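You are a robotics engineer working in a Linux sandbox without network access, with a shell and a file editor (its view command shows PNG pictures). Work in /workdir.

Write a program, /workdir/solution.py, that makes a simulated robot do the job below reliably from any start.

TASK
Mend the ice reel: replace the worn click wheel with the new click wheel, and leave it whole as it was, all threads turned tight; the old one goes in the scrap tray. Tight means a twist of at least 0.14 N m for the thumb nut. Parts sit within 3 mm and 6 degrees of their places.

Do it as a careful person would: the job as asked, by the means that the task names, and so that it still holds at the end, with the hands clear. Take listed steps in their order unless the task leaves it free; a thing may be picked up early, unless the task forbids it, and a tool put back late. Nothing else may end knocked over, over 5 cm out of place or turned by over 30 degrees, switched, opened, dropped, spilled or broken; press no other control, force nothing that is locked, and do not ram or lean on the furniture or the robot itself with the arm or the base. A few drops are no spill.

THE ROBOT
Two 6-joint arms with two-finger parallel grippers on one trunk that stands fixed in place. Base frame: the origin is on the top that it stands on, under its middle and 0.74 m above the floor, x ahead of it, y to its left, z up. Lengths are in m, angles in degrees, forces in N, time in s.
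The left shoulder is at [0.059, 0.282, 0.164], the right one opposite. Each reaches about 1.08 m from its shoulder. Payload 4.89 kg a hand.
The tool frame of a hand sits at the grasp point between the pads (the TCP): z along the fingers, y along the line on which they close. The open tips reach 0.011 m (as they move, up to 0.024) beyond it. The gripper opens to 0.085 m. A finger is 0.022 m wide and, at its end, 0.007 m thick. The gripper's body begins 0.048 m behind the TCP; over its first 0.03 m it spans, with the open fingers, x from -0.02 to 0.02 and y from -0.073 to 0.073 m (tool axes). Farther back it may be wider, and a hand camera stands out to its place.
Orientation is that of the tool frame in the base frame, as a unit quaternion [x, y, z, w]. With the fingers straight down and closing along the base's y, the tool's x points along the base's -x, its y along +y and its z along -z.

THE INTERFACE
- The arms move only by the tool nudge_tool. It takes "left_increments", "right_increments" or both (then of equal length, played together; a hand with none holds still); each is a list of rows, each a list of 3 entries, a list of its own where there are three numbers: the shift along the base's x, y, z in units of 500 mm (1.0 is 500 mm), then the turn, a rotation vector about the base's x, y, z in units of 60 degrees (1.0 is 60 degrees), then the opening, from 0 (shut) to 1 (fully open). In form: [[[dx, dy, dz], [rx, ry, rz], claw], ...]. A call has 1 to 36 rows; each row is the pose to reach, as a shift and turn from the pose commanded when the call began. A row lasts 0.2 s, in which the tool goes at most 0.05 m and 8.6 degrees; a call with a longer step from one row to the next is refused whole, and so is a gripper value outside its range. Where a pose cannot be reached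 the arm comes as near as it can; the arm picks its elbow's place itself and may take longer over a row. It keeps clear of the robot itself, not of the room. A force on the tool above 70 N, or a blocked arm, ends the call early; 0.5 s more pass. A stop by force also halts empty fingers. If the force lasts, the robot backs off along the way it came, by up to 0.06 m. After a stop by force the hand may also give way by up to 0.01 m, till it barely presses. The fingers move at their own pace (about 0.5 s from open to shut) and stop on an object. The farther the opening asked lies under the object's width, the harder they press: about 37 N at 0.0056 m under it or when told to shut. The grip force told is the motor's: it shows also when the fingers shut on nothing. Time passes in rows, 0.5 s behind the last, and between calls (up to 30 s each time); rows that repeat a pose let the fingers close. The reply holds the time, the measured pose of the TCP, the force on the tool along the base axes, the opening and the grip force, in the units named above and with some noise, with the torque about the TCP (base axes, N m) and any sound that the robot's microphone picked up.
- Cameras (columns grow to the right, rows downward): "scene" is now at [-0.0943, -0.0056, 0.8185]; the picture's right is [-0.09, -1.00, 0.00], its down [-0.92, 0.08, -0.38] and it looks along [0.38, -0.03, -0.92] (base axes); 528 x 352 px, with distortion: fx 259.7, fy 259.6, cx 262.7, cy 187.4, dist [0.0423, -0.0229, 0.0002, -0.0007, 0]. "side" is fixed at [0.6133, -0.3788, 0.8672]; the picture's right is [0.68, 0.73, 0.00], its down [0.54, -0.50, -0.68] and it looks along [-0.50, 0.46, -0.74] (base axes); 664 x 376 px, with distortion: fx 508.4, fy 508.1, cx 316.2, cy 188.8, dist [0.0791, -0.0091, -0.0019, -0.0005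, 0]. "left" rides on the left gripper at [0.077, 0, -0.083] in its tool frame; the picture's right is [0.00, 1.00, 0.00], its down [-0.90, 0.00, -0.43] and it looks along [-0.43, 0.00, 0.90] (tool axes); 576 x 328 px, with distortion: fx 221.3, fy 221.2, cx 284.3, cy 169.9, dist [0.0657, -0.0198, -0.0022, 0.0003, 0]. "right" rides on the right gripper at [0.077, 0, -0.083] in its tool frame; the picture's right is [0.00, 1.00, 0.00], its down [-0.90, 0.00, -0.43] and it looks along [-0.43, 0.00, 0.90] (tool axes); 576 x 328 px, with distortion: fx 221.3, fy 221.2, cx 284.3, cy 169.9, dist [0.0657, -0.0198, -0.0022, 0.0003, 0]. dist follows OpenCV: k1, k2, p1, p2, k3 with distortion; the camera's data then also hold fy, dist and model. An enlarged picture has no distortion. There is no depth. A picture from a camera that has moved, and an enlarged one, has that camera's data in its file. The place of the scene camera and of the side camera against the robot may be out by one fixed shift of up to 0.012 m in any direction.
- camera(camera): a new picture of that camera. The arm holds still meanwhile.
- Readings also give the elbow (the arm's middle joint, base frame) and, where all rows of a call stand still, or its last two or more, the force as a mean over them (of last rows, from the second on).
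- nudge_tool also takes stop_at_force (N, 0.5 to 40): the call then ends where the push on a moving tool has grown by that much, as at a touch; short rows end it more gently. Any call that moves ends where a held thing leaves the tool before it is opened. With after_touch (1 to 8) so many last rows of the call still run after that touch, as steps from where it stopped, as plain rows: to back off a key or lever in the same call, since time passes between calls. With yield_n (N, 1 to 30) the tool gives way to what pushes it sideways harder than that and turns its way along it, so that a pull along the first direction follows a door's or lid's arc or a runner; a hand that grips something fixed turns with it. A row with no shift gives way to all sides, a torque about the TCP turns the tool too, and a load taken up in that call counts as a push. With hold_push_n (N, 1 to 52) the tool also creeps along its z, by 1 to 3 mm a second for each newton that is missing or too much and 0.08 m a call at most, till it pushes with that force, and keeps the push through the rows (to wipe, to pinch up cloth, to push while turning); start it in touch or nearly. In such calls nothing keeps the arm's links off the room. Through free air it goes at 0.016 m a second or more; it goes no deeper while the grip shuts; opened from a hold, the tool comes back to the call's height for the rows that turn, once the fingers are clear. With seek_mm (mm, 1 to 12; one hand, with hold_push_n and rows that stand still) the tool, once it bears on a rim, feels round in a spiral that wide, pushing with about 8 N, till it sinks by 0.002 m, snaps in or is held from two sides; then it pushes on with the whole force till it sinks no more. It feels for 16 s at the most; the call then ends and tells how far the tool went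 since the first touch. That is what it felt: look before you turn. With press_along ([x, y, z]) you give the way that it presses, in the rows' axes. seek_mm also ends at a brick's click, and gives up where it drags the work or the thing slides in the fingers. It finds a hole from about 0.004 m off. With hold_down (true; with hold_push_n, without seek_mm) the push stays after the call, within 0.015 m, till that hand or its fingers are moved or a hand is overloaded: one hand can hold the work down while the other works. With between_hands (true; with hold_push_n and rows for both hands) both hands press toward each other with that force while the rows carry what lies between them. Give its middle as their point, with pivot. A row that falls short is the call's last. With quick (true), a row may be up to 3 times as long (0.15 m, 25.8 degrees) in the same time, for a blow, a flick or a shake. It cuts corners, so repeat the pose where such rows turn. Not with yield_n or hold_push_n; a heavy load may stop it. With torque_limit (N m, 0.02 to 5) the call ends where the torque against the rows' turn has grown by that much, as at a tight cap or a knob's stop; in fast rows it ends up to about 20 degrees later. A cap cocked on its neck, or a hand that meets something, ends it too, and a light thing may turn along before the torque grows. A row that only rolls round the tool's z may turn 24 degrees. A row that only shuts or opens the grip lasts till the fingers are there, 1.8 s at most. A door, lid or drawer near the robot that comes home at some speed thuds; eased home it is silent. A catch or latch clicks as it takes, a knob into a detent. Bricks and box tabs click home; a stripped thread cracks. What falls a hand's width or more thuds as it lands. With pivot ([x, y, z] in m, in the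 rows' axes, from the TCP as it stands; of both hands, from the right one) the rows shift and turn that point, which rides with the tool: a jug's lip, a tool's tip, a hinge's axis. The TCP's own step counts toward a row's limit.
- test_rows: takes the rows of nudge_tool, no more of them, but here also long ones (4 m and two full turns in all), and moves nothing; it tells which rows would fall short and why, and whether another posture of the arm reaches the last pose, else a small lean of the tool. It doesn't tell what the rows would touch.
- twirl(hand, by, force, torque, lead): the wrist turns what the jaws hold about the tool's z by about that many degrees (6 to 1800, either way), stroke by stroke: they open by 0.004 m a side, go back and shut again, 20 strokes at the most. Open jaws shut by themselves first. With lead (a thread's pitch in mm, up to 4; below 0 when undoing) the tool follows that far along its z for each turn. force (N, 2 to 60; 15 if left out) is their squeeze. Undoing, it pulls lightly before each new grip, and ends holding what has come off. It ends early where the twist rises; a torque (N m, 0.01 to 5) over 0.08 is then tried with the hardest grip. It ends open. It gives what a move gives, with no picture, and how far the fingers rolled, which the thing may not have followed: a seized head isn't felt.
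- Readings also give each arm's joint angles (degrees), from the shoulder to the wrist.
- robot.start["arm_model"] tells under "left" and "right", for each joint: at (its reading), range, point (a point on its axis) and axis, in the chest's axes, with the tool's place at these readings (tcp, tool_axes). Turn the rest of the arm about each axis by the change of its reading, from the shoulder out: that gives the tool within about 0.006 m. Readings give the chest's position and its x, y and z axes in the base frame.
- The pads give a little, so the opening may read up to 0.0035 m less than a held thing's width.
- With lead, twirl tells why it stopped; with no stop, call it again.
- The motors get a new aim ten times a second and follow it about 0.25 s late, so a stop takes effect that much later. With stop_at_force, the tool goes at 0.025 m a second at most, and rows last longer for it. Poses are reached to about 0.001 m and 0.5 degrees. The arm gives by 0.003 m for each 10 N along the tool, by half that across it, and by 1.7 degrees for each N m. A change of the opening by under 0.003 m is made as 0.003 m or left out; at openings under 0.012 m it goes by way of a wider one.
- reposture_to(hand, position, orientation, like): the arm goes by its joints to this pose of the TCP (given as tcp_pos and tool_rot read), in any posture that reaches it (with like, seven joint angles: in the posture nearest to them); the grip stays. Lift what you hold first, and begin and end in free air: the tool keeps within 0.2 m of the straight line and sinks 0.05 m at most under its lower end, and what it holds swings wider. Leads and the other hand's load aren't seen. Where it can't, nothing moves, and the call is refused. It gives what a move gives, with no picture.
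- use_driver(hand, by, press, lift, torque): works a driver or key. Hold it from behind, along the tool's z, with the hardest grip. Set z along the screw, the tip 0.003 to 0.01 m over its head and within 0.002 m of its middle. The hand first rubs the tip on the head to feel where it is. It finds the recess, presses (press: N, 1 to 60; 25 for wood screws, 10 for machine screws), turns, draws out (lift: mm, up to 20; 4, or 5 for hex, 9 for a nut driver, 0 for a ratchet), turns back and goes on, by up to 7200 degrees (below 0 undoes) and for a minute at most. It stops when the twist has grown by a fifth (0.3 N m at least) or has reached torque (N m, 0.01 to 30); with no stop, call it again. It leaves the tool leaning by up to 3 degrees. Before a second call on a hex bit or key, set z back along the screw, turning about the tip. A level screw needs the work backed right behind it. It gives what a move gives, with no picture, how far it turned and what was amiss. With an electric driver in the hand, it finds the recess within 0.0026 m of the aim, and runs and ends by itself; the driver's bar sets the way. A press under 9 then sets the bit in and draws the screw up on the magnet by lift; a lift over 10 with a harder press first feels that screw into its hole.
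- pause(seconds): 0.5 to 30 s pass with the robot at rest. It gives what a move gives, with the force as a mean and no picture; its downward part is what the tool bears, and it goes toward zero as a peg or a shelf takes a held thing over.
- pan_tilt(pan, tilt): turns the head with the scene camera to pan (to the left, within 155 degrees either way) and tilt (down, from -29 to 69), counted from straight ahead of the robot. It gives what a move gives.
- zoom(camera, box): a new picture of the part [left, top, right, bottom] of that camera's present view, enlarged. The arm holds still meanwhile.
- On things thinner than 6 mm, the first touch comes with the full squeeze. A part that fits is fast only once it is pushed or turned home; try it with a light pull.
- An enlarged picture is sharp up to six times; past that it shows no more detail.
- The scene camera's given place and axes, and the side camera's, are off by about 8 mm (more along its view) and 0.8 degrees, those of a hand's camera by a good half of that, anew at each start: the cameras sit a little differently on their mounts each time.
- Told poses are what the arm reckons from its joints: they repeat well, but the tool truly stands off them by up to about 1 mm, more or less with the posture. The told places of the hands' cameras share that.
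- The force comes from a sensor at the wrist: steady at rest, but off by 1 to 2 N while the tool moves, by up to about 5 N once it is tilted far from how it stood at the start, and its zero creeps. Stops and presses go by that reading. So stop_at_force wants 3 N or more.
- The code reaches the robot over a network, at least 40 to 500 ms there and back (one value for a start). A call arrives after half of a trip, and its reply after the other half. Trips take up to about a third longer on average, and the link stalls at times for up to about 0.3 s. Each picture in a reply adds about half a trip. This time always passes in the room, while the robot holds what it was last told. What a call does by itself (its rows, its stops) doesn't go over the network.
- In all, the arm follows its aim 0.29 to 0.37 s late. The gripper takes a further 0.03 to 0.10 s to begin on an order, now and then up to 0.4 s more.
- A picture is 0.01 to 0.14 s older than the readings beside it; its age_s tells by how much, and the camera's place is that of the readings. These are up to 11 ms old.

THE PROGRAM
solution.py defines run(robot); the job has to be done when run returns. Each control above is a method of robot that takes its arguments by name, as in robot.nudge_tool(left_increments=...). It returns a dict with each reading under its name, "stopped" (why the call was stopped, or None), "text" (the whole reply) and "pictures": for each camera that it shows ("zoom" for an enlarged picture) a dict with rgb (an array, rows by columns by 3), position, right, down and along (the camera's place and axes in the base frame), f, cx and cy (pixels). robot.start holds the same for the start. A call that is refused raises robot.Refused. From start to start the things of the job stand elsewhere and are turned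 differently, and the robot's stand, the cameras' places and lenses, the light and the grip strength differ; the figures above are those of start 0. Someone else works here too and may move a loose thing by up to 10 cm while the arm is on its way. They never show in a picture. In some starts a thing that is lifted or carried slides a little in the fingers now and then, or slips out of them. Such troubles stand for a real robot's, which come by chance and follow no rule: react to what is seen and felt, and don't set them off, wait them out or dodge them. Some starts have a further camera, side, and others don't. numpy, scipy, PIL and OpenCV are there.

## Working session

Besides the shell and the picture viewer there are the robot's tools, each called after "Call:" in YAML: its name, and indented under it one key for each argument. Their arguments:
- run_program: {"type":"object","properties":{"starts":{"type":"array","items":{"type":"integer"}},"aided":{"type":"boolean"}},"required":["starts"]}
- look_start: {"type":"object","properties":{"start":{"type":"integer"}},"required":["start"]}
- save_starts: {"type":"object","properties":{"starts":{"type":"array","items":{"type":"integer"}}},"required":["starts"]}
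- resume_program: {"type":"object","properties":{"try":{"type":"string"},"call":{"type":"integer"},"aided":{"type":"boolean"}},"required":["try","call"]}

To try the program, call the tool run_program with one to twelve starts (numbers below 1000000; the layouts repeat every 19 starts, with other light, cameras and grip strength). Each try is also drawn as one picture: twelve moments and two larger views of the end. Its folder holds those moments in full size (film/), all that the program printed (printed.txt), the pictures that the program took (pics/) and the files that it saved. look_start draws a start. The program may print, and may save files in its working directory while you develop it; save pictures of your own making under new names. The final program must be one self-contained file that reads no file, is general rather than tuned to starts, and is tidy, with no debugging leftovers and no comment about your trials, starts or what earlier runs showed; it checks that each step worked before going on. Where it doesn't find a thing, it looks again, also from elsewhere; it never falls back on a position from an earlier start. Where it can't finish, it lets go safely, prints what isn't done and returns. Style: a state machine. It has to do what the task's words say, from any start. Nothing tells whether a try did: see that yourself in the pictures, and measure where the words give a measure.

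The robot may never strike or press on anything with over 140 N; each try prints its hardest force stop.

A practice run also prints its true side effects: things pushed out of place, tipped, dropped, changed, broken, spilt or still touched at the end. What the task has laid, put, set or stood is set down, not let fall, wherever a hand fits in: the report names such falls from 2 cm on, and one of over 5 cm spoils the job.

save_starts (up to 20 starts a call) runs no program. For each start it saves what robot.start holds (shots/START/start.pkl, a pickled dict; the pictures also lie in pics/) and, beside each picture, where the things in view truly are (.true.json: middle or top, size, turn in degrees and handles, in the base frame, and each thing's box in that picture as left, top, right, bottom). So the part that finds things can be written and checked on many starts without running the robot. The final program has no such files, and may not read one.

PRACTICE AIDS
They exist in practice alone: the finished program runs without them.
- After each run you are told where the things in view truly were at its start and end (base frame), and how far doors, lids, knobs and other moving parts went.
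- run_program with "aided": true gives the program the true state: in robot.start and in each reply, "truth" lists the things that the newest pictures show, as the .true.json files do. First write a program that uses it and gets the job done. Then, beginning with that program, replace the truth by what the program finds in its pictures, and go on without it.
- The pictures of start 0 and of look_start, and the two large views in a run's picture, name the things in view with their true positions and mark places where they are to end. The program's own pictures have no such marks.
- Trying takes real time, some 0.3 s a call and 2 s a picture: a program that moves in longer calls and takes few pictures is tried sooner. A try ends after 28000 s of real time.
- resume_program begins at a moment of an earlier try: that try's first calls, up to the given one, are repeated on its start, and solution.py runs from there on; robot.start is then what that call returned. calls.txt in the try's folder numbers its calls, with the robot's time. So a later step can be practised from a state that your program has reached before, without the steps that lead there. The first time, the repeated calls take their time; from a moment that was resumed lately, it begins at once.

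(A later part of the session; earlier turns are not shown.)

```bash
cd /workdir; python3 -c "
import pickle,json,os
for s in range(19):
    d=pickle.load(open(f'shots/{s}/start.pkl','rb'))
    t=json.load(open(f'shots/{s}/pics/000_scene.true.json'))
    print('---',s,list(d['pictures']),d['left_tcp_pos'],d['right_tcp_pos'],d.get('head pan, tilt'),d['pictures']['scene']['position'],d['pictures']['scene']['f'],d['pictures']['left']['f'],d['pictures']['right']['f'], d['arm_model']['left']['point'][0],d['arm_model']['right']['point'][0])
    for th in t['things']:
        if 'size' in th:
            if th['name'] in('reel spool','drag collar'): continue
            print('   ',th['name'],th.get('centre',th.get('top')),th['size'],th['yaw'])
        else: print('   ',th)
"
python3 -c "
import pickle
d=pickle.load(open('/workdir/shots/1/start.pkl','rb'));print(d['text'])"

```

```text
--- 0 ['scene', 'right', 'left', 'side'] [0.4849, 0.2826, 0.3506] [0.6318, -0.1874, 0.2886] [-4.9, 67.6] [-0.0943 -0.0056  0.8185] 259.7 221.3 221.3 [0.06, 0.42, 0.0] [0.06, -0.42, 0.0]
    new click wheel [0.239, 0.038, 0.005] [0.038, 0.038, 0.01] -116.0
    thumb nut [0.18, 0.07, 0.093] [0.028, 0.027, 0.016] -90.0
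    scrap tray [0.25, -0.154, 0.004] [0.11, 0.084] -38.0
    reel leaflet [0.504, -0.002, 0.133] [0.42, 0.193, 0.265] -91.0
--- 1 ['scene', 'right', 'left', 'side'] [0.5588, -0.0497, 0.3107] [0.4027, -0.6253, 0.3507] None [ 0.5842 -0.8224  0.742 ] 477.4 221.3 221.3 [0.06, 0.42, 0.0] [0.06, -0.42, 0.0]
    new click wheel [0.354, -0.392, 0.005] [0.038, 0.038, 0.01] -69.0
    thumb nut [0.23, -0.08, 0.093] [0.028, 0.027, 0.016] -90.0
    scrap tray [0.241, -0.23, 0.004] [0.11, 0.084] 37.0
    reel leaflet [0.551, -0.191, 0.133] [0.42, 0.193, 0.265] -89.0
    {'name': 'lake window left casement', 'centre': [0.819, -0.131, 0.648], 'handles': [[0.866, 0.039, 0.58]], 'moves': 'turns', 'axis': [0.0, 0.0, 1.0], 'pivot': [0.8, -0.317, 0.31], 'now': 0.0, 'shut_open': [0.0, 60.0]}
--- 2 ['scene', 'right', 'left', 'side'] [0.5582, 0.0525, 0.3693] [0.498, -0.3569, 0.3266] None [ 0.0448 -0.7801  0.608 ] 395.1 221.3 221.3 [0.06, 0.42, 0.0] [0.06, -0.42, 0.0]
    new click wheel [0.304, 0.008, 0.005] [0.038, 0.038, 0.01] 97.0
    thumb nut [0.23, 0.02, 0.093] [0.028, 0.027, 0.016] -90.0
    scrap tray [0.22, -0.32, 0.004] [0.11, 0.084] -90.0
    reel leaflet [0.487, 0.073, 0.133] [0.42, 0.193, 0.265] -81.0
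    {'name': 'lake window left casement', 'centre': [0.819, -0.031, 0.648], 'handles': [[0.866, 0.139, 0.58]], 'moves': 'turns', 'axis': [0.0, 0.0, 1.0], 'pivot': [0.8, -0.217, 0.31], 'now': 0.0, 'shut_open': [0.0, 60.0], 'box': [393, -2, 506, 46]}
    scrap tray [0.22, -0.32, 0.012] [0.12, 0.095, 0.024] -90.0
--- 3 ['scene', 'right', 'left', 'side'] [0.5591, -0.0442, 0.318] [0.4055, -0.4747, 0.3397] None [-0.0087 -0.748   0.6384] 492.4 221.3 221.3 [0.06, 0.42, 0.0] [0.06, -0.42, 0.0]
    new click wheel [0.261, -0.237, 0.005] [0.038, 0.038, 0.01] 33.0
    thumb nut [0.33, -0.03, 0.093] [0.028, 0.027, 0.016] -90.0
    scrap tray [0.32, -0.37, 0.004] [0.11, 0.084] -90.0
    reel leaflet [0.595, -0.143, 0.133] [0.42, 0.193, 0.265] -84.0
    scrap tray [0.32, -0.37, 0.012] [0.12, 0.095, 0.024] -90.0
--- 4 ['scene', 'right', 'left', 'side'] [0.5574, 0.0638, 0.3369] [0.5507, -0.3559, 0.3096] None [-0.0016 -0.7339  0.6481] 449.5 221.3 221.3 [0.06, 0.42, 0.0] [0.06, -0.42, 0.0]
    new click wheel [0.302, -0.257, 0.005] [0.038, 0.038, 0.01] 125.0
    thumb nut [0.23, 0.02, 0.093] [0.028, 0.027, 0.016] -90.0
    scrap tray [0.345, -0.039, 0.004] [0.11, 0.084] 100.0
    reel leaflet [0.545, 0.045, 0.133] [0.42, 0.193, 0.265] -88.0
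    scrap tray [0.345, -0.039, 0.012] [0.12, 0.095, 0.024] 100.0
    {'name': 'lake window left casement', 'centre': [0.819, -0.031, 0.648], 'handles': [[0.866, 0.139, 0.58]], 'moves': 'turns', 'axis': [0.0, 0.0, 1.0], 'pivot': [0.8, -0.217, 0.31], 'now': 0.0, 'shut_open': [0.0, 60.0], 'box': [452, 38, 479, 47]}
--- 5 ['scene', 'right', 'left', 'side'] [0.4744, -0.0145, 0.286] [0.4898, -0.6106, 0.2944] None [-0.2006  0.3088  0.6109] 492.4 221.3 221.3 [0.06, 0.42, 0.0] [0.06, -0.42, 0.0]
    new click wheel [0.345, -0.246, 0.005] [0.038, 0.038, 0.01] 142.0
    thumb nut [0.28, -0.13, 0.093] [0.028, 0.027, 0.016] -90.0
    scrap tray [0.27, -0.47, 0.004] [0.11, 0.084] -90.0
    reel leaflet [0.507, -0.087, 0.133] [0.42, 0.193, 0.265] -90.0
    scrap tray [0.27, -0.47, 0.012] [0.12, 0.095, 0.024] -90.0
--- 6 ['scene', 'right', 'left', 'side'] [0.6232, 0.2519, 0.3226] [0.6578, -0.4023, 0.2865] None [ 0.2521 -0.7731  0.7122] 492.4 221.3 221.3 [0.06, 0.42, 0.0] [0.06, -0.42, 0.0]
    new click wheel [0.401, -0.008, 0.005] [0.038, 0.038, 0.01] -94.0
    thumb nut [0.33, 0.02, 0.093] [0.028, 0.027, 0.016] -90.0
    scrap tray [0.388, -0.134, 0.004] [0.11, 0.084] -173.0
    reel leaflet [0.608, 0.013, 0.133] [0.42, 0.193, 0.265] -87.0
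--- 7 ['scene', 'right', 'left', 'side'] [0.4721, 0.0535, 0.3874] [0.5728, -0.4489, 0.3655] None [0.3934 0.6039 0.7098] 427.1 221.3 221.3 [0.06, 0.42, 0.0] [0.06, -0.42, 0.0]
    new click wheel [0.399, -0.232, 0.005] [0.038, 0.038, 0.01] 96.0
    thumb nut [0.28, 0.02, 0.093] [0.028, 0.027, 0.016] -90.0
    worn click wheel [0.28, 0.02, 0.047] [0.038, 0.038, 0.01] -90.0
    scrap tray [0.27, -0.32, 0.004] [0.11, 0.084] -90.0
    reel leaflet [0.492, 0.059, 0.133] [0.42, 0.193, 0.265] -94.0
    {'name': 'tackle window right casement', 'centre': [0.869, -0.469, 0.648], 'handles': [[0.916, -0.639, 0.58]], 'moves': 'turns', 'axis': [0.0, 0.0, -1.0], 'pivot': [0.85, -0.283, 0.31], 'now': 0.0, 'shut_open': [0.0, 60.0]}
--- 8 ['scene', 'right', 'left', 'side'] [0.4674, 0.0827, 0.3837] [0.5587, -0.4878, 0.3692] None [ 0.1433 -0.8543  0.7248] 488.3 221.3 221.3 [0.06, 0.42, 0.0] [0.06, -0.42, 0.0]
    new click wheel [0.372, -0.174, 0.005] [0.038, 0.038, 0.01] -23.0
    thumb nut [0.28, 0.02, 0.093] [0.028, 0.027, 0.016] -90.0
    scrap tray [0.27, -0.32, 0.004] [0.11, 0.084] -90.0
    reel leaflet [0.541, 0.049, 0.133] [0.42, 0.193, 0.265] -98.0
--- 9 ['scene', 'right', 'left', 'side'] [0.561, -0.0036, 0.3021] [0.4418, -0.5291, 0.2781] None [ 0.5366 -1.1122  0.9006] 492.4 221.3 221.3 [0.06, 0.42, 0.0] [0.06, -0.42, 0.0]
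    new click wheel [0.171, -0.341, 0.005] [0.038, 0.038, 0.01] 155.0
    thumb nut [0.23, -0.08, 0.093] [0.028, 0.027, 0.016] -90.0
    scrap tray [0.322, -0.327, 0.004] [0.11, 0.084] -74.0
    reel leaflet [0.488, 0.025, 0.133] [0.42, 0.193, 0.265] -103.0
    scrap tray [0.322, -0.327, 0.012] [0.12, 0.095, 0.024] -74.0
--- 10 ['scene', 'right', 'left', 'side'] [0.5582, 0.0582, 0.3248] [0.5217, -0.3976, 0.2961] None [ 0.1382 -0.727   0.6883] 492.4 221.3 221.3 [0.06, 0.42, 0.0] [0.06, -0.42, 0.0]
    new click wheel [0.468, -0.088, 0.005] [0.038, 0.038, 0.01] -36.0
    thumb nut [0.33, -0.08, 0.093] [0.028, 0.027, 0.016] -90.0
    scrap tray [0.397, -0.256, 0.004] [0.11, 0.084] -35.0
    reel leaflet [0.626, -0.152, 0.133] [0.42, 0.193, 0.265] -88.0
    scrap tray [0.397, -0.256, 0.012] [0.12, 0.095, 0.024] -35.0
--- 11 ['scene', 'right', 'left', 'side'] [0.5565, 0.0726, 0.3133] [0.5058, -0.4645, 0.2989] None [ 0.6231 -0.5989  0.8313] 443.1 221.3 221.3 [0.06, 0.42, 0.0] [0.06, -0.42, 0.0]
    new click wheel [0.276, 0.046, 0.005] [0.038, 0.038, 0.01] 38.0
    thumb nut [0.33, -0.03, 0.093] [0.028, 0.027, 0.016] -90.0
    scrap tray [0.32, -0.37, 0.004] [0.11, 0.084] -90.0
    reel leaflet [0.582, 0.006, 0.133] [0.42, 0.193, 0.265] -100.0
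    scrap tray [0.32, -0.37, 0.012] [0.12, 0.095, 0.024] -90.0
--- 12 ['scene', 'right', 'left', 'side'] [0.4643, 0.0975, 0.3544] [0.5331, -0.3291, 0.2891] None [-0.0574  0.2703  0.7692] 492.4 221.3 221.3 [0.06, 0.42, 0.0] [0.06, -0.42, 0.0]
    new click wheel [0.425, -0.028, 0.005] [0.038, 0.038, 0.01] 109.0
    thumb nut [0.33, -0.03, 0.093] [0.028, 0.027, 0.016] -90.0
    scrap tray [0.422, -0.222, 0.004] [0.11, 0.084] -32.0
    scrap tray [0.422, -0.222, 0.012] [0.12, 0.095, 0.024] -32.0
    reel leaflet [0.664, -0.044, 0.133] [0.42, 0.193, 0.265] -89.0
--- 13 ['scene', 'right', 'left', 'side'] [0.56, 0.0317, 0.3158] [0.5685, -0.4422, 0.3043] None [-0.0242 -0.7263  0.6764] 480.6 221.3 221.3 [0.06, 0.42, 0.0] [0.06, -0.42, 0.0]
    new click wheel [0.494, -0.204, 0.005] [0.038, 0.038, 0.01] 78.0
    thumb nut [0.33, 0.02, 0.093] [0.028, 0.027, 0.016] -90.0
    scrap tray [0.32, -0.32, 0.004] [0.11, 0.084] -90.0
    reel leaflet [0.555, 0.12, 0.133] [0.42, 0.193, 0.265] -73.0
    scrap tray [0.32, -0.32, 0.012] [0.12, 0.095, 0.024] -90.0
--- 14 ['scene', 'right', 'left', 'side'] [0.5548, 0.0851, 0.3061] [0.6154, -0.3527, 0.3392] None [ 0.246  -1.0386  0.9305] 492.4 221.3 221.3 [0.06, 0.42, 0.0] [0.06, -0.42, 0.0]
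    new click wheel [0.347, 0.002, 0.005] [0.038, 0.038, 0.01] 149.0
    thumb nut [0.28, 0.02, 0.093] [0.028, 0.027, 0.016] -90.0
    worn click wheel [0.28, 0.02, 0.047] [0.038, 0.038, 0.01] -90.0
    scrap tray [0.27, -0.32, 0.004] [0.11, 0.084] -90.0
    reel leaflet [0.534, 0.003, 0.133] [0.42, 0.193, 0.265] -96.0
    {'name': 'tackle window right casement', 'centre': [0.869, -0.469, 0.648], 'handles': [[0.916, -0.639, 0.58]], 'moves': 'turns', 'axis': [0.0, 0.0, -1.0], 'pivot': [0.85, -0.283, 0.31], 'now': 0.0, 'shut_open': [0.0, 60.0], 'box': [516, 74, 544, 169]}
--- 15 ['scene', 'right', 'left', 'side'] [0.4717, 0.056, 0.3877] [0.593, -0.5196, 0.2831] None [-0.1047  0.2082  0.8537] 492.4 221.3 221.3 [0.06, 0.42, 0.0] [0.06, -0.42, 0.0]
    new click wheel [0.311, -0.178, 0.005] [0.038, 0.038, 0.01] 151.0
    thumb nut [0.33, 0.02, 0.093] [0.028, 0.027, 0.016] -90.0
    scrap tray [0.32, -0.32, 0.004] [0.11, 0.084] -90.0
    reel leaflet [0.555, -0.028, 0.133] [0.42, 0.193, 0.265] -70.0
    scrap tray [0.32, -0.32, 0.012] [0.12, 0.095, 0.024] -90.0
--- 16 ['scene', 'right', 'left', 'side'] [0.5482, 0.1204, 0.3573] [0.5687, -0.4005, 0.3479] None [0.4885 1.1394 1.3237] 492.4 221.3 221.3 [0.06, 0.42, 0.0] [0.06, -0.42, 0.0]
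    new click wheel [0.324, 0.04, 0.005] [0.038, 0.038, 0.01] -19.0
    thumb nut [0.23, 0.02, 0.093] [0.028, 0.027, 0.016] -90.0
    scrap tray [0.22, -0.32, 0.004] [0.11, 0.084] -90.0
    reel leaflet [0.474, 0.135, 0.133] [0.42, 0.193, 0.265] -92.0
    {'name': 'tackle window right casement', 'centre': [0.819, -0.469, 0.648], 'handles': [[0.866, -0.639, 0.58]], 'moves': 'turns', 'axis': [0.0, 0.0, -1.0], 'pivot': [0.8, -0.283, 0.31], 'now': 0.0, 'shut_open': [0.0, 60.0], 'box': [42, -1, 63, 64]}
    {'name': 'lake window left casement', 'centre': [0.819, -0.031, 0.648], 'handles': [[0.866, 0.139, 0.58]], 'moves': 'turns', 'axis': [0.0, 0.0, 1.0], 'pivot': [0.8, -0.217, 0.31], 'now': 0.0, 'shut_open': [0.0, 60.0], 'box': [-13, -2, 59, 169]}
--- 17 ['scene', 'right', 'left', 'side'] [0.5549, 0.0816, 0.3694] [0.5114, -0.486, 0.3527] None [-0.1503  0.2311  0.8578] 492.4 221.3 221.3 [0.06, 0.42, 0.0] [0.06, -0.42, 0.0]
    new click wheel [0.232, -0.131, 0.005] [0.038, 0.038, 0.01] 70.0
    thumb nut [0.33, 0.02, 0.093] [0.028, 0.027, 0.016] -90.0
    scrap tray [0.32, -0.32, 0.004] [0.11, 0.084] -90.0
    reel leaflet [0.623, -0.09, 0.133] [0.42, 0.193, 0.265] -83.0
    scrap tray [0.32, -0.32, 0.012] [0.12, 0.095, 0.024] -90.0
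--- 18 ['scene', 'right', 'left', 'side'] [0.5449, 0.1354, 0.2852] [0.6276, -0.3383, 0.302] None [ 0.3468 -0.779   0.6648] 492.4 221.3 221.3 [0.06, 0.42, 0.0] [0.06, -0.42, 0.0]
    new click wheel [0.419, 0.026, 0.005] [0.038, 0.038, 0.01] -151.0
    thumb nut [0.28, -0.03, 0.093] [0.028, 0.027, 0.016] -90.0
    scrap tray [0.363, -0.094, 0.004] [0.11, 0.084] -86.0
    reel leaflet [0.587, -0.085, 0.133] [0.42, 0.193, 0.265] -95.0
    scrap tray [0.363, -0.094, 0.012] [0.12, 0.095, 0.024] -86.0
clock: 0.0
left_tcp_pos: [0.5588, -0.0497, 0.3107]
left_tool_rot: [0.0, 1.0, 0.0, 0.0]
left_ft_force: [0.0, 0.0, 0.0]
left_torque: [0.0, 0.0, 0.0]
left_grip_width: 0.0851
left_finger_force: 0.1
left_joint angles: [32.0, 25.1, 0.0, 64.4, 89.5, 90.0, 32.0]
left_elbow: [0.2091, 0.3189, 0.5489]
right_tcp_pos: [0.4027, -0.6253, 0.3507]
right_tool_rot: [0.0, 1.0, -0.001, 0.001]
right_ft_force: [0.0, 0.0, 0.0]
right_torque: [0.0, 0.0, 0.0]
right_grip_width: 0.0851
right_finger_force: 0.1
right_joint angles: [-50.5, -15.8, 0.0, 103.0, 87.3, 90.0, -50.5]
right_elbow: [-0.0079, -0.326, 0.573]
chest position: [-0.0001, 0.0, 0.1639]
chest axes: [[1.0, 0.0, 0.0], [0.0, 1.0, 0.0], [0.0, 0.0, 1.0]]
```

```bash
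mkdir -p /workdir/dev; cd /workdir; cat > dev/base.py <<'EOF'
import numpy as np, pickle
from scipy.spatial.transform import Rotation as Rot
DOWN = Rot.from_quat([0, 1, 0, 0])
def down(yaw, lean=0.0):
    return Rot.from_euler('z', yaw, degrees=True) * Rot.from_euler('y', lean, degrees=True) * DOWN
class Arm:
    def __init__(s, robot, side, st):
        s.robot, s.side, s.st = robot, side, st
        s.sync(); s.claw = min(1.0, st['r'][side+'_grip_width']/0.085)
    def get(s, k): return np.array(s.st['r'][f'{s.side}_{k}'])
    def sync(s):
        s.p = s.get('tcp_pos'); s.R = Rot.from_quat(s.get('tool_rot'))
    def move(s, p=None, R=None, claw=None, step=0.04, rstep=8.0, hold=0, **kw):
        p = s.p if p is None else np.array(p, float); R = s.R if R is None else R
        if claw is not None: s.claw = claw
        d = p - s.p; rv = (R*s.R.inv()).as_rotvec(degrees=True)
        n = max(1, int(np.ceil(max(np.linalg.norm(d)/step, np.linalg.norm(rv)/rstep))))
        fr = [(i+1)/n for i in range(n)] + [1.0]*hold
        done = 0
        while fr:
            part, fr = fr[:36], fr[36:]
            rows = [[list(d*(f-done)/0.5), list(rv*(f-done)/60), s.claw] for f in part]
            r = s.robot.nudge_tool(**{s.side+'_increments': rows}, **kw)
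            s.st['r'] = r; done = part[-1]
            if r['stopped']:
                print('STOP', r['stopped']); s.sync(); return r
        s.p, s.R = p, R
        return r
    def show(s, tag=''):
        print(tag, s.side, 't', s.st['r']['clock'], 'p', s.get('tcp_pos'), 'cmd', np.round(s.p,4), 'F', s.get('ft_force'), 'T', s.get('torque'), 'w', s.get('grip_width'), 'gf', s.get('finger_force'), 'q', s.get('joint angles'))
def project(pic, P):
    d = np.array(P) - np.array(pic['position'])
    x, y, z = d@np.array(pic['right']), d@np.array(pic['down']), d@np.array(pic['along'])
    x, y = x/z, y/z
    k = pic.get('dist')
    if k is not None:
        r2 = x*x+y*y; f = 1+k[0]*r2+k[1]*r2*r2+k[4]*r2**3
        x, y = x*f+2*k[2]*x*y+k[3]*(r2+2*x*x), y*f+k[2]*(r2+2*y*y)+2*k[3]*x*y
    return np.array([pic['cx']+pic['f']*x, pic['cy']+pic.get('fy', pic['f'])*y])
def truth(r, name):
    t = r['truth']
    t = t['things'] if isinstance(t, dict) else t
    for th in t:
        if th['name'] == name: return th
EOF
cat > dev/e1.py <<'EOF'
def run(robot):
    st = {'r': robot.start}
    print(robot.start['truth'])
    L, R = Arm(robot, 'left', st), Arm(robot, 'right', st)
    nut = np.array(truth(robot.start, 'thumb nut')['centre'])
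    wh = np.array(truth(robot.start, 'new click wheel')['centre'])
    for box in ([160,45,240,105],[235,45,315,105],[160,98,240,158],[235,98,315,158]):
        r = robot.zoom(camera='scene', box=box)
    print(r['text'])
    print({k:(v if k!='rgb' else v.shape) for k,v in r['pictures']['zoom'].items()})
    r = R.move(R.p+[0,0,0.06])
    print(r['text'], list(r['pictures']))
    R.move([0.33,-0.1,0.35]); R.show()
    R.move([0.33,0.0,0.33], down(0,-15)); R.show()
    r = robot.camera(camera='right')
    print(r['text'])
    R.move([0.27,0.0,0.33], down(0)); R.show()
    for z in (0.25, 0.15):
        R.move([nut[0], nut[1], z]); R.show()
        r = robot.camera(camera='right')
        pic = r['pictures']['right']
        for P, h in ((nut-[0,0,0.02], 70 if z<0.2 else 45), (wh, 30)):
            u, v = project(pic, P)
            r = robot.zoom(camera='right', box=[int(u-h), int(v-h), int(u+h), int(v+h)])
            print({k:(v if k!='rgb' else v.shape) for k,v in r['pictures']['zoom'].items()})
    for yaw in (90, 135):
        R.move(None, down(yaw)); R.show()
        r = robot.camera(camera='right')
        pic = r['pictures']['right']
        u, v = project(pic, nut-[0,0,0.02]); h=70
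        r = robot.zoom(camera='right', box=[int(u-h), int(v-h), int(u+h), int(v+h)])
    R.move(None, down(90)); 
    R.move([nut[0], nut[1]-0.08, 0.14], down(90,-35)); R.show()
    r = robot.camera(camera='right')
    pic = r['pictures']['right']
    u, v = project(pic, nut-[0,0,0.02]); h=60
    r = robot.zoom(camera='right', box=[int(u-h), int(v-h), int(u+h), int(v+h)])
    print(r['truth'])
EOF
cat dev/base.py dev/e1.py > solution.py
```

```text
(no output)
```

Call:
run_program:
  starts: [0]
  aided: true

```text
start 0: the program ran to its end; ended at 25 s after 27 calls; force stops 0; side effects: none; picture: runs/002_start0/film.png
truly, at the start (base frame, m): new click wheel middle [0.239, 0.038, 0.005], turned -116.0 degrees; reel spool middle [0.18, 0.07, 0.069], turned -90.0 degrees; drag collar middle [0.18, 0.07, 0.079], turned -90.0 degrees; thumb nut middle [0.18, 0.07, 0.093], turned -90.0 degrees; scrap tray top [0.25, -0.154, 0.004], turned -38.0 degrees; reel leaflet middle [0.504, -0.002, 0.133], turned -91.0 degrees
truly, at the end (base frame, m): new click wheel middle [0.239, 0.038, 0.005], turned -116.0 degrees; reel spool middle [0.18, 0.07, 0.069], turned -90.0 degrees; drag collar middle [0.18, 0.07, 0.079], turned -90.0 degrees; thumb nut middle [0.18, 0.07, 0.093], turned -90.0 degrees; worn click wheel middle [0.18, 0.07, 0.047], turned -90.0 degrees; scrap tray top [0.25, -0.154, 0.004], turned -38.0 degrees; scrap tray middle [0.25, -0.154, 0.012], turned -38.0 degrees; reel leaflet middle [0.504, -0.002, 0.133], turned -91.0 degrees
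n': array([0.1029, 0.0712, 0.3327]), 'right': array([ 0.003 ,  1.    , -0.0036]), 'down': array([ 0.9022, -0.0012,  0.4313]), 'along': array([ 0.4312, -0.0045, -0.9022]), 'f': 1206.4, 'cx': 398.1, 'cy': 227.5, 'age_s': 0.023, 'rgb': (326, 576, 3)}
 right t 12.7 p [0.1803 0.0707 0.1498] cmd [0.18 0.07 0.15] F [ 0.1 -0.3 -0.3] T [0.05 0.02 0.02] w 0.0851 gf 0.1 q [ 60.9   6.4   0.  113.4 119.7  90.1  61.1]
{'position': array([0.1031, 0.0717, 0.2323]), 'right': array([ 0.0035,  1.    , -0.003 ]), 'down': array([ 0.9021, -0.0018,  0.4315]), 'along': array([ 0.4315, -0.0043, -0.9021]), 'f': 519.0, 'cx': 290.9, 'cy': 162.5, 'age_s': 0.032, 'rgb': (326, 576, 3)}
{'position': array([0.1031, 0.0717, 0.2324]), 'right': array([ 0.0035,  1.    , -0.0031]), 'down': array([ 0.9021, -0.0017,  0.4315]), 'along': array([ 0.4315, -0.0044, -0.9021]), 'f': 1206.4, 'cx': 441.4, 'cy': 53.7, 'age_s': 0.014, 'rgb': (326, 576, 3)}
 right t 17.0 p [0.1802 0.0707 0.1498] cmd [0.18 0.07 0.15] F [ 0.3 -0.7 -0.3] T [ 0.12  0.05 -0.01] w 0.0851 gf 0.1 q [ 60.8   6.3   0.  113.5 119.8  90.  -29.4]
 right t 19.8 p [0.1802 0.0708 0.1498] cmd [0.18 0.07 0.15] F [ 0.1 -1.   0.5] T [0.15 0.03 0.01] w 0.0851 gf 0.0 q [ 60.8   6.3   0.  113.4 119.7  89.9 -74.2]
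 right t 24.5 p [ 0.18   -0.0097  0.1407] cmd [ 0.18 -0.01  0.14] F [-0.7  0.7 -4.1] T [ 0.2  -0.07 -0.07] w 0.0851 gf 0.0 q [ 39.4 -14.    0.  149.4 159.6  63.7 -45.1]
[{'name': 'new click wheel', 'centre': [0.239, 0.038, 0.005], 'size': [0.038, 0.038, 0.01], 'yaw': -116.0, 'tilt': 0, 'foot_top_z': [0.0, 0.01]}, {'name': 'reel spool', 'centre': [0.18, 0.07, 0.069], 'size': [0.058, 0.057, 0.034], 'yaw': -90.0, 'tilt': 0, 'foot_top_z': [0.052, 0.086]}, {'name': 'drag collar', 'centre': [0.18, 0.07, 0.079], 'size': [0.028, 0.027, 0.01], 'yaw': -90.0, 'tilt': 0, 'foot_top_z': [0.074, 0.084]}, {'name': 'thumb nut', 'centre': [0.18, 0.07, 0.093], 'size': [0.028, 0.027, 0.016], 'yaw': -90.0, 'tilt': 0, 'foot_top_z': [0.085, 0.101]}, {'name': 'worn click wheel', 'centre': [0.18, 0.07, 0.047], 'size': [0.038, 0.038, 0.01], 'yaw': -90.0, 'tilt': 0, 'foot_top_z': [0.042, 0.052]}, {'name': 'scrap tray', 'top': [0.25, -0.154, 0.004], 'size': [0.11, 0.084], 'yaw': -38.0}, {'name': 'scrap tray', 'centre': [0.25, -0.154, 0.012], 'size': [0.12, 0.095, 0.024], 'yaw': -38.0, 'tilt': 0, 'foot_top_z': [0.0, 0.024]}, {'name': 'reel leaflet', 'centre': [0.504, -0.002, 0.133], 'size': [0.42, 0.193, 0.265], 'yaw': -91.0, 'tilt': 0, 'foot_top_z': [0.0, 0.265]}]
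```

```bash
cd /workdir; ls runs/002_start0 runs/002_start0/pics; cat runs/002_start0/calls.txt; head -c 7000 runs/002_start0/printed.txt
```

```text
runs/002_start0:
calls.txt
film
film.png
pics
printed.txt
solution.py

runs/002_start0/pics:
000_left.json
000_left.png
000_right.json
000_right.png
000_scene.json
000_scene.png
000_side.json
000_side.png
001_zoom.json
001_zoom.png
002_zoom.json
002_zoom.png
003_zoom.json
003_zoom.png
004_zoom.json
004_zoom.png
009_right.json
009_right.png
012_right.json
012_right.png
014_zoom.json
014_zoom.png
015_zoom.json
015_zoom.png
017_right.json
017_right.png
018_zoom.json
018_zoom.png
019_zoom.json
019_zoom.png
022_right.json
022_right.png
023_zoom.json
023_zoom.png
025_right.json
025_right.png
026_zoom.json
026_zoom.png
030_right.json
030_right.png
031_zoom.json
031_zoom.png
1 0.2 s zoom
2 0.6 s zoom
3 0.9 s zoom
4 1.3 s zoom
5 2.7 s nudge_tool
6 5.4 s nudge_tool
7 6.8 s nudge_tool
8 7.1 s camera
9 8.5 s nudge_tool
10 10.2 s nudge_tool
11 10.4 s camera
12 10.7 s zoom
13 11.1 s zoom
14 12.7 s nudge_tool
15 12.9 s camera
16 13.2 s zoom
17 13.6 s zoom
18 17.0 s nudge_tool
19 17.2 s camera
20 17.6 s zoom
21 19.8 s nudge_tool
22 20.0 s camera
23 20.4 s zoom
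24 22.6 s nudge_tool
25 24.5 s nudge_tool
26 24.8 s camera
27 25.1 s zoom
[{'name': 'new click wheel', 'centre': [0.239, 0.038, 0.005], 'size': [0.038, 0.038, 0.01], 'yaw': -116.0, 'tilt': 0, 'foot_top_z': [0.0, 0.01]}, {'name': 'reel spool', 'centre': [0.18, 0.07, 0.069], 'size': [0.058, 0.057, 0.034], 'yaw': -90.0, 'tilt': 0, 'foot_top_z': [0.052, 0.086]}, {'name': 'drag collar', 'centre': [0.18, 0.07, 0.079], 'size': [0.028, 0.027, 0.01], 'yaw': -90.0, 'tilt': 0, 'foot_top_z': [0.074, 0.084]}, {'name': 'thumb nut', 'centre': [0.18, 0.07, 0.093], 'size': [0.028, 0.027, 0.016], 'yaw': -90.0, 'tilt': 0, 'foot_top_z': [0.085, 0.101]}, {'name': 'scrap tray', 'top': [0.25, -0.154, 0.004], 'size': [0.11, 0.084], 'yaw': -38.0}, {'name': 'reel leaflet', 'centre': [0.504, -0.002, 0.133], 'size': [0.42, 0.193, 0.265], 'yaw': -91.0, 'tilt': 0, 'foot_top_z': [0.0, 0.265]}]
5.94 times; it has an f, cx and cy of its own
{'position': array([-0.0943, -0.0056,  0.8185]), 'right': array([-0.0853, -0.9964,  0.    ]), 'down': array([-0.9214,  0.0789, -0.3805]), 'along': array([ 0.3791, -0.0325, -0.9248]), 'f': 1541.7, 'cx': 191.2, 'cy': 528.6, 'age_s': 0.02, 'rgb': (354, 528, 3)}
clock: 2.7
left_tcp_pos: [0.4849, 0.2826, 0.3506]
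left_tool_rot: [0.0, 1.0, 0.0, 0.0]
left_ft_force: [-0.1, 0.1, -0.2]
left_torque: [-0.01, -0.01, 0.0]
left_grip_width: 0.0851
left_finger_force: 0.0
left_joint angles: [0.5, -8.9, 0.0, 97.6, 88.7, 90.0, 0.5]
left_elbow: [-0.0061, 0.414, 0.5841]
right_tcp_pos: [0.6317, -0.1868, 0.349]
right_tool_rot: [0.001, 1.0, 0.0, 0.001]
right_ft_force: [0.3, -0.3, -0.2]
right_torque: [0.04, 0.05, 0.0]
right_grip_width: 0.0851
right_finger_force: 0.0
right_joint angles: [9.6, 15.1, 0.0, 72.4, 87.6, 90.0, 9.7]
right_elbow: [0.168, -0.3949, 0.574]
right joints allow a turn about the tool's z of: [160.0, -180.0]
chest position: [0.0, 0.0, 0.164]
chest axes: [[1.0, 0.0, 0.0], [0.0, 1.0, 0.0], [0.0, 0.0, 1.0]]
head pan, tilt: [-4.9, 67.6] []
 right t 5.4 p [ 0.3298 -0.1002  0.35  ] cmd [ 0.33 -0.1   0.35] F [ 0.5 -0.9 -0.3] T [0.14 0.07 0.  ] w 0.0851 gf 0.1 q [ 31.2 -13.    0.  101.   88.1  90.1  31.3]
 right t 6.8 p [3.298e-01 1.000e-04 3.301e-01] cmd [0.33 0.   0.33] F [ 0.3 -0.8  1.1] T [0.05 0.06 0.02] w 0.0851 gf 0.0 q [ 47.2  -5.3   0.  101.3 106.4 101.   46.4]
taken
 right t 8.5 p [2.699e-01 3.000e-04 3.303e-01] cmd [0.27 0.   0.33] F [ 0.9  0.1 -0.1] T [-0.02  0.15 -0.01] w 0.0851 gf 0.1 q [47.  -5.6  0.  97.8 92.3 90.3 47.3]
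 right t 10.2 p [0.1802 0.0704 0.2501] cmd [0.18 0.07 0.25] F [ 0.2 -0.4 -0.1] T [0.06 0.01 0.  ] w 0.0851 gf 0.0 q [ 61.    1.    0.  103.3 104.2  90.3  61.2]
{'position': array([0.1028, 0.0712, 0.3327]), 'right': array([ 0.0031,  1.    , -0.0036]), 'down': array([ 0.9022, -0.0013,  0.4312]), 'along': array([ 0.4312, -0.0045, -0.9022]), 'f': 809.4, 'cx': 288.9, 'cy': 292.9, 'age_s': 0.021, 'rgb': (326, 576, 3)}
{'position': array([0.1029, 0.0712, 0.3327]), 'right': array([ 0.003 ,  1.    , -0.0036]), 'down': array([ 0.9022, -0.0012,  0.4313]), 'along': array([ 0.4312, -0.0045, -0.9022]), 'f': 1206.4, 'cx': 398.1, 'cy': 227.5, 'age_s': 0.023, 'rgb': (326, 576, 3)}
 right t 12.7 p [0.1803 0.0707 0.1498] cmd [0.18 0.07 0.15] F [ 0.1 -0.3 -0.3] T [0.05 0.02 0.02] w 0.0851 gf 0.1 q [ 60.9   6.4   0.  113.4 119.7  90.1  61.1]
{'position': array([0.1031, 0.0717, 0.2323]), 'right': array([ 0.0035,  1.    , -0.003 ]), 'down': array([ 0.9021, -0.0018,  0.4315]), 'along': array([ 0.4315, -0.0043, -0.9021]), 'f': 519.0, 'cx': 290.9, 'cy': 162.5, 'age_s': 0.032, 'rgb': (326, 576, 3)}
{'position': array([0.1031, 0.0717, 0.2324]), 'right': array([ 0.0035,  1.    , -0.0031]), 'down': array([ 0.9021, -0.0017,  0.4315]), 'along': array([ 0.4315, -0.0044, -0.9021]), 'f': 1206.4, 'cx': 441.4, 'cy': 53.7, 'age_s': 0.014, 'rgb': (326, 576, 3)}
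 right t 17.0 p [0.1802 0.0707 0.1498] cmd [0.18 0.07 0.15] F [ 0.3 -0.7 -0.3] T [ 0.12  0.05 -0.01] w 0.0851 gf 0.1 q [ 60.8   6.3   0.  113.5 119.8  90.  -29.4]
 right t 19.8 p [0.1802 0.0708 0.1498] cmd [0.18 0.07 0.15] F [ 0.1 -1.   0.5] T [0.15 0.03 0.01] w 0.0851 gf 0.0 q [ 60.8   6.3   0.  113.4 119.7  89.9 -74.2]
 right t 24.5 p [ 0.18   -0.0097  0.1407] cmd [ 0.18 -0.01  0.14] F [-0.7  0.7 -4.1] T [ 0.2  -0.07 -0.07] w 0.0851 gf 0.0 q [ 39.4 -14.    0.  149.4 159.6  63.7 -45.1]
[{'name': 'new click wheel', 'centre': [0.239, 0.038, 0.005], 'size': [0.038, 0.038, 0.01], 'yaw': -116.0, 'tilt': 0, 'foot_top_z': [0.0, 0.01]}, {'name': 'reel spool', 'centre': [0.18, 0.07, 0.069], 'size': [0.058, 0.057, 0.034], 'yaw': -90.0, 'tilt': 0, 'foot_top_z': [0.052, 0.086]}, {'name': 'drag collar', 'centre': [0.18, 0.07, 0.079], 'size': [0.028, 0.027, 0.01], 'yaw': -90.0, 'tilt': 0, 'foot_top_z': [0.074, 0.084]}, {'name': 'thumb nut', 'centre': [0.18, 0.07, 0.093], 'size': [0.028, 0.027, 0.016], 'yaw': -90.0, 'tilt': 0, 'foot_top_z': [0.085, 0.101]}, {'name': 'worn click wheel', 'centre': [0.18, 0.07, 0.047], 'size': [0.038, 0.038, 0.01], 'yaw': -90.0, 'tilt': 0, 'foot_top_z': [0.042, 0.052]}, {'name': 'scrap tray', 'top': [0.25, -0.154, 0.004], 'size': [0.11, 0.084], 'yaw': -38.0}, {'name': 'scrap tray', 'centre': [0.25, -0.154, 0.012], 'size': [0.12, 0.095, 0.024], 'yaw': -38.0, 'tilt': 0, 'foot_top_z': [0.0, 0.024]}, {'name': 'reel leaflet', 'centre': [0.504, -0.002, 0.133], 'size': [0.42, 0.193, 0.265], 'yaw': -91.0, 'tilt': 0, 'foot_top_z': [0.0, 0.265]}]
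```

View /workdir/runs/002_start0/film.png

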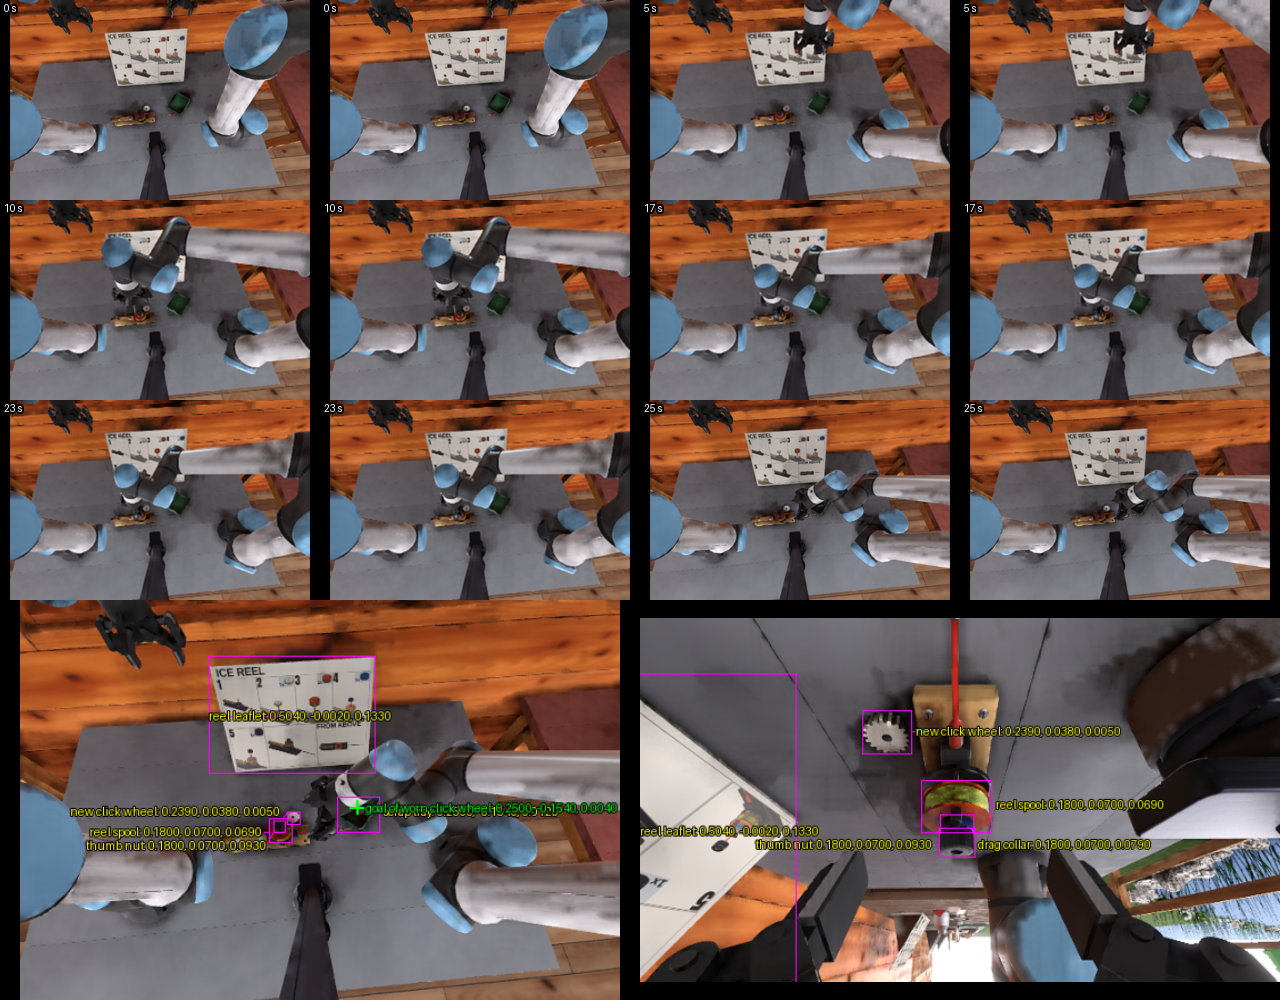

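```bash
cd /workdir; cat > dev/mont.py <<'EOF'
import sys, cv2, numpy as np
def mont(files, out, cols=2, scale=1.0, label=True):
    ims=[cv2.imread(f) if isinstance(f,str) else f for f in files]
    ims=[cv2.resize(i,None,fx=scale,fy=scale,interpolation=cv2.INTER_CUBIC if scale>1 else cv2.INTER_AREA) for i in ims]
    h=max(i.shape[0] for i in ims); w=max(i.shape[1] for i in ims)
    rows=(len(ims)+cols-1)//cols
    M=np.zeros((rows*h,cols*w,3),np.uint8)
    for k,i in enumerate(ims):
        y,x=k//cols*h,k%cols*w
        M[y:y+i.shape[0],x:x+i.shape[1]]=i
        if label and isinstance(files[k],str): cv2.putText(M,files[k].split('/')[-1][:-4],(x+3,y+14),0,0.45,(0,255,255),1)
    cv2.imwrite(out,M)
if __name__=='__main__':
    mont(sys.argv[4:],sys.argv[1],int(sys.argv[2]),float(sys.argv[3]))
EOF
P=runs/002_start0/pics; python3 dev/mont.py /tmp/a.png 2 1.3 $P/00[1-4]_zoom.png; python3 dev/mont.py /tmp/b.png 2 1.3 $P/009_right.png $P/012_right.png $P/014_zoom.png $P/015_zoom.png $P/017_right.png $P/018_zoom.png;  python3 dev/mont.py /tmp/c.png 2 1.3 $P/019_zoom.png $P/022_right.png $P/023_zoom.png $P/026_zoom.png $P/031_zoom.png $P/025_right.png
```

```text
(no output)
```

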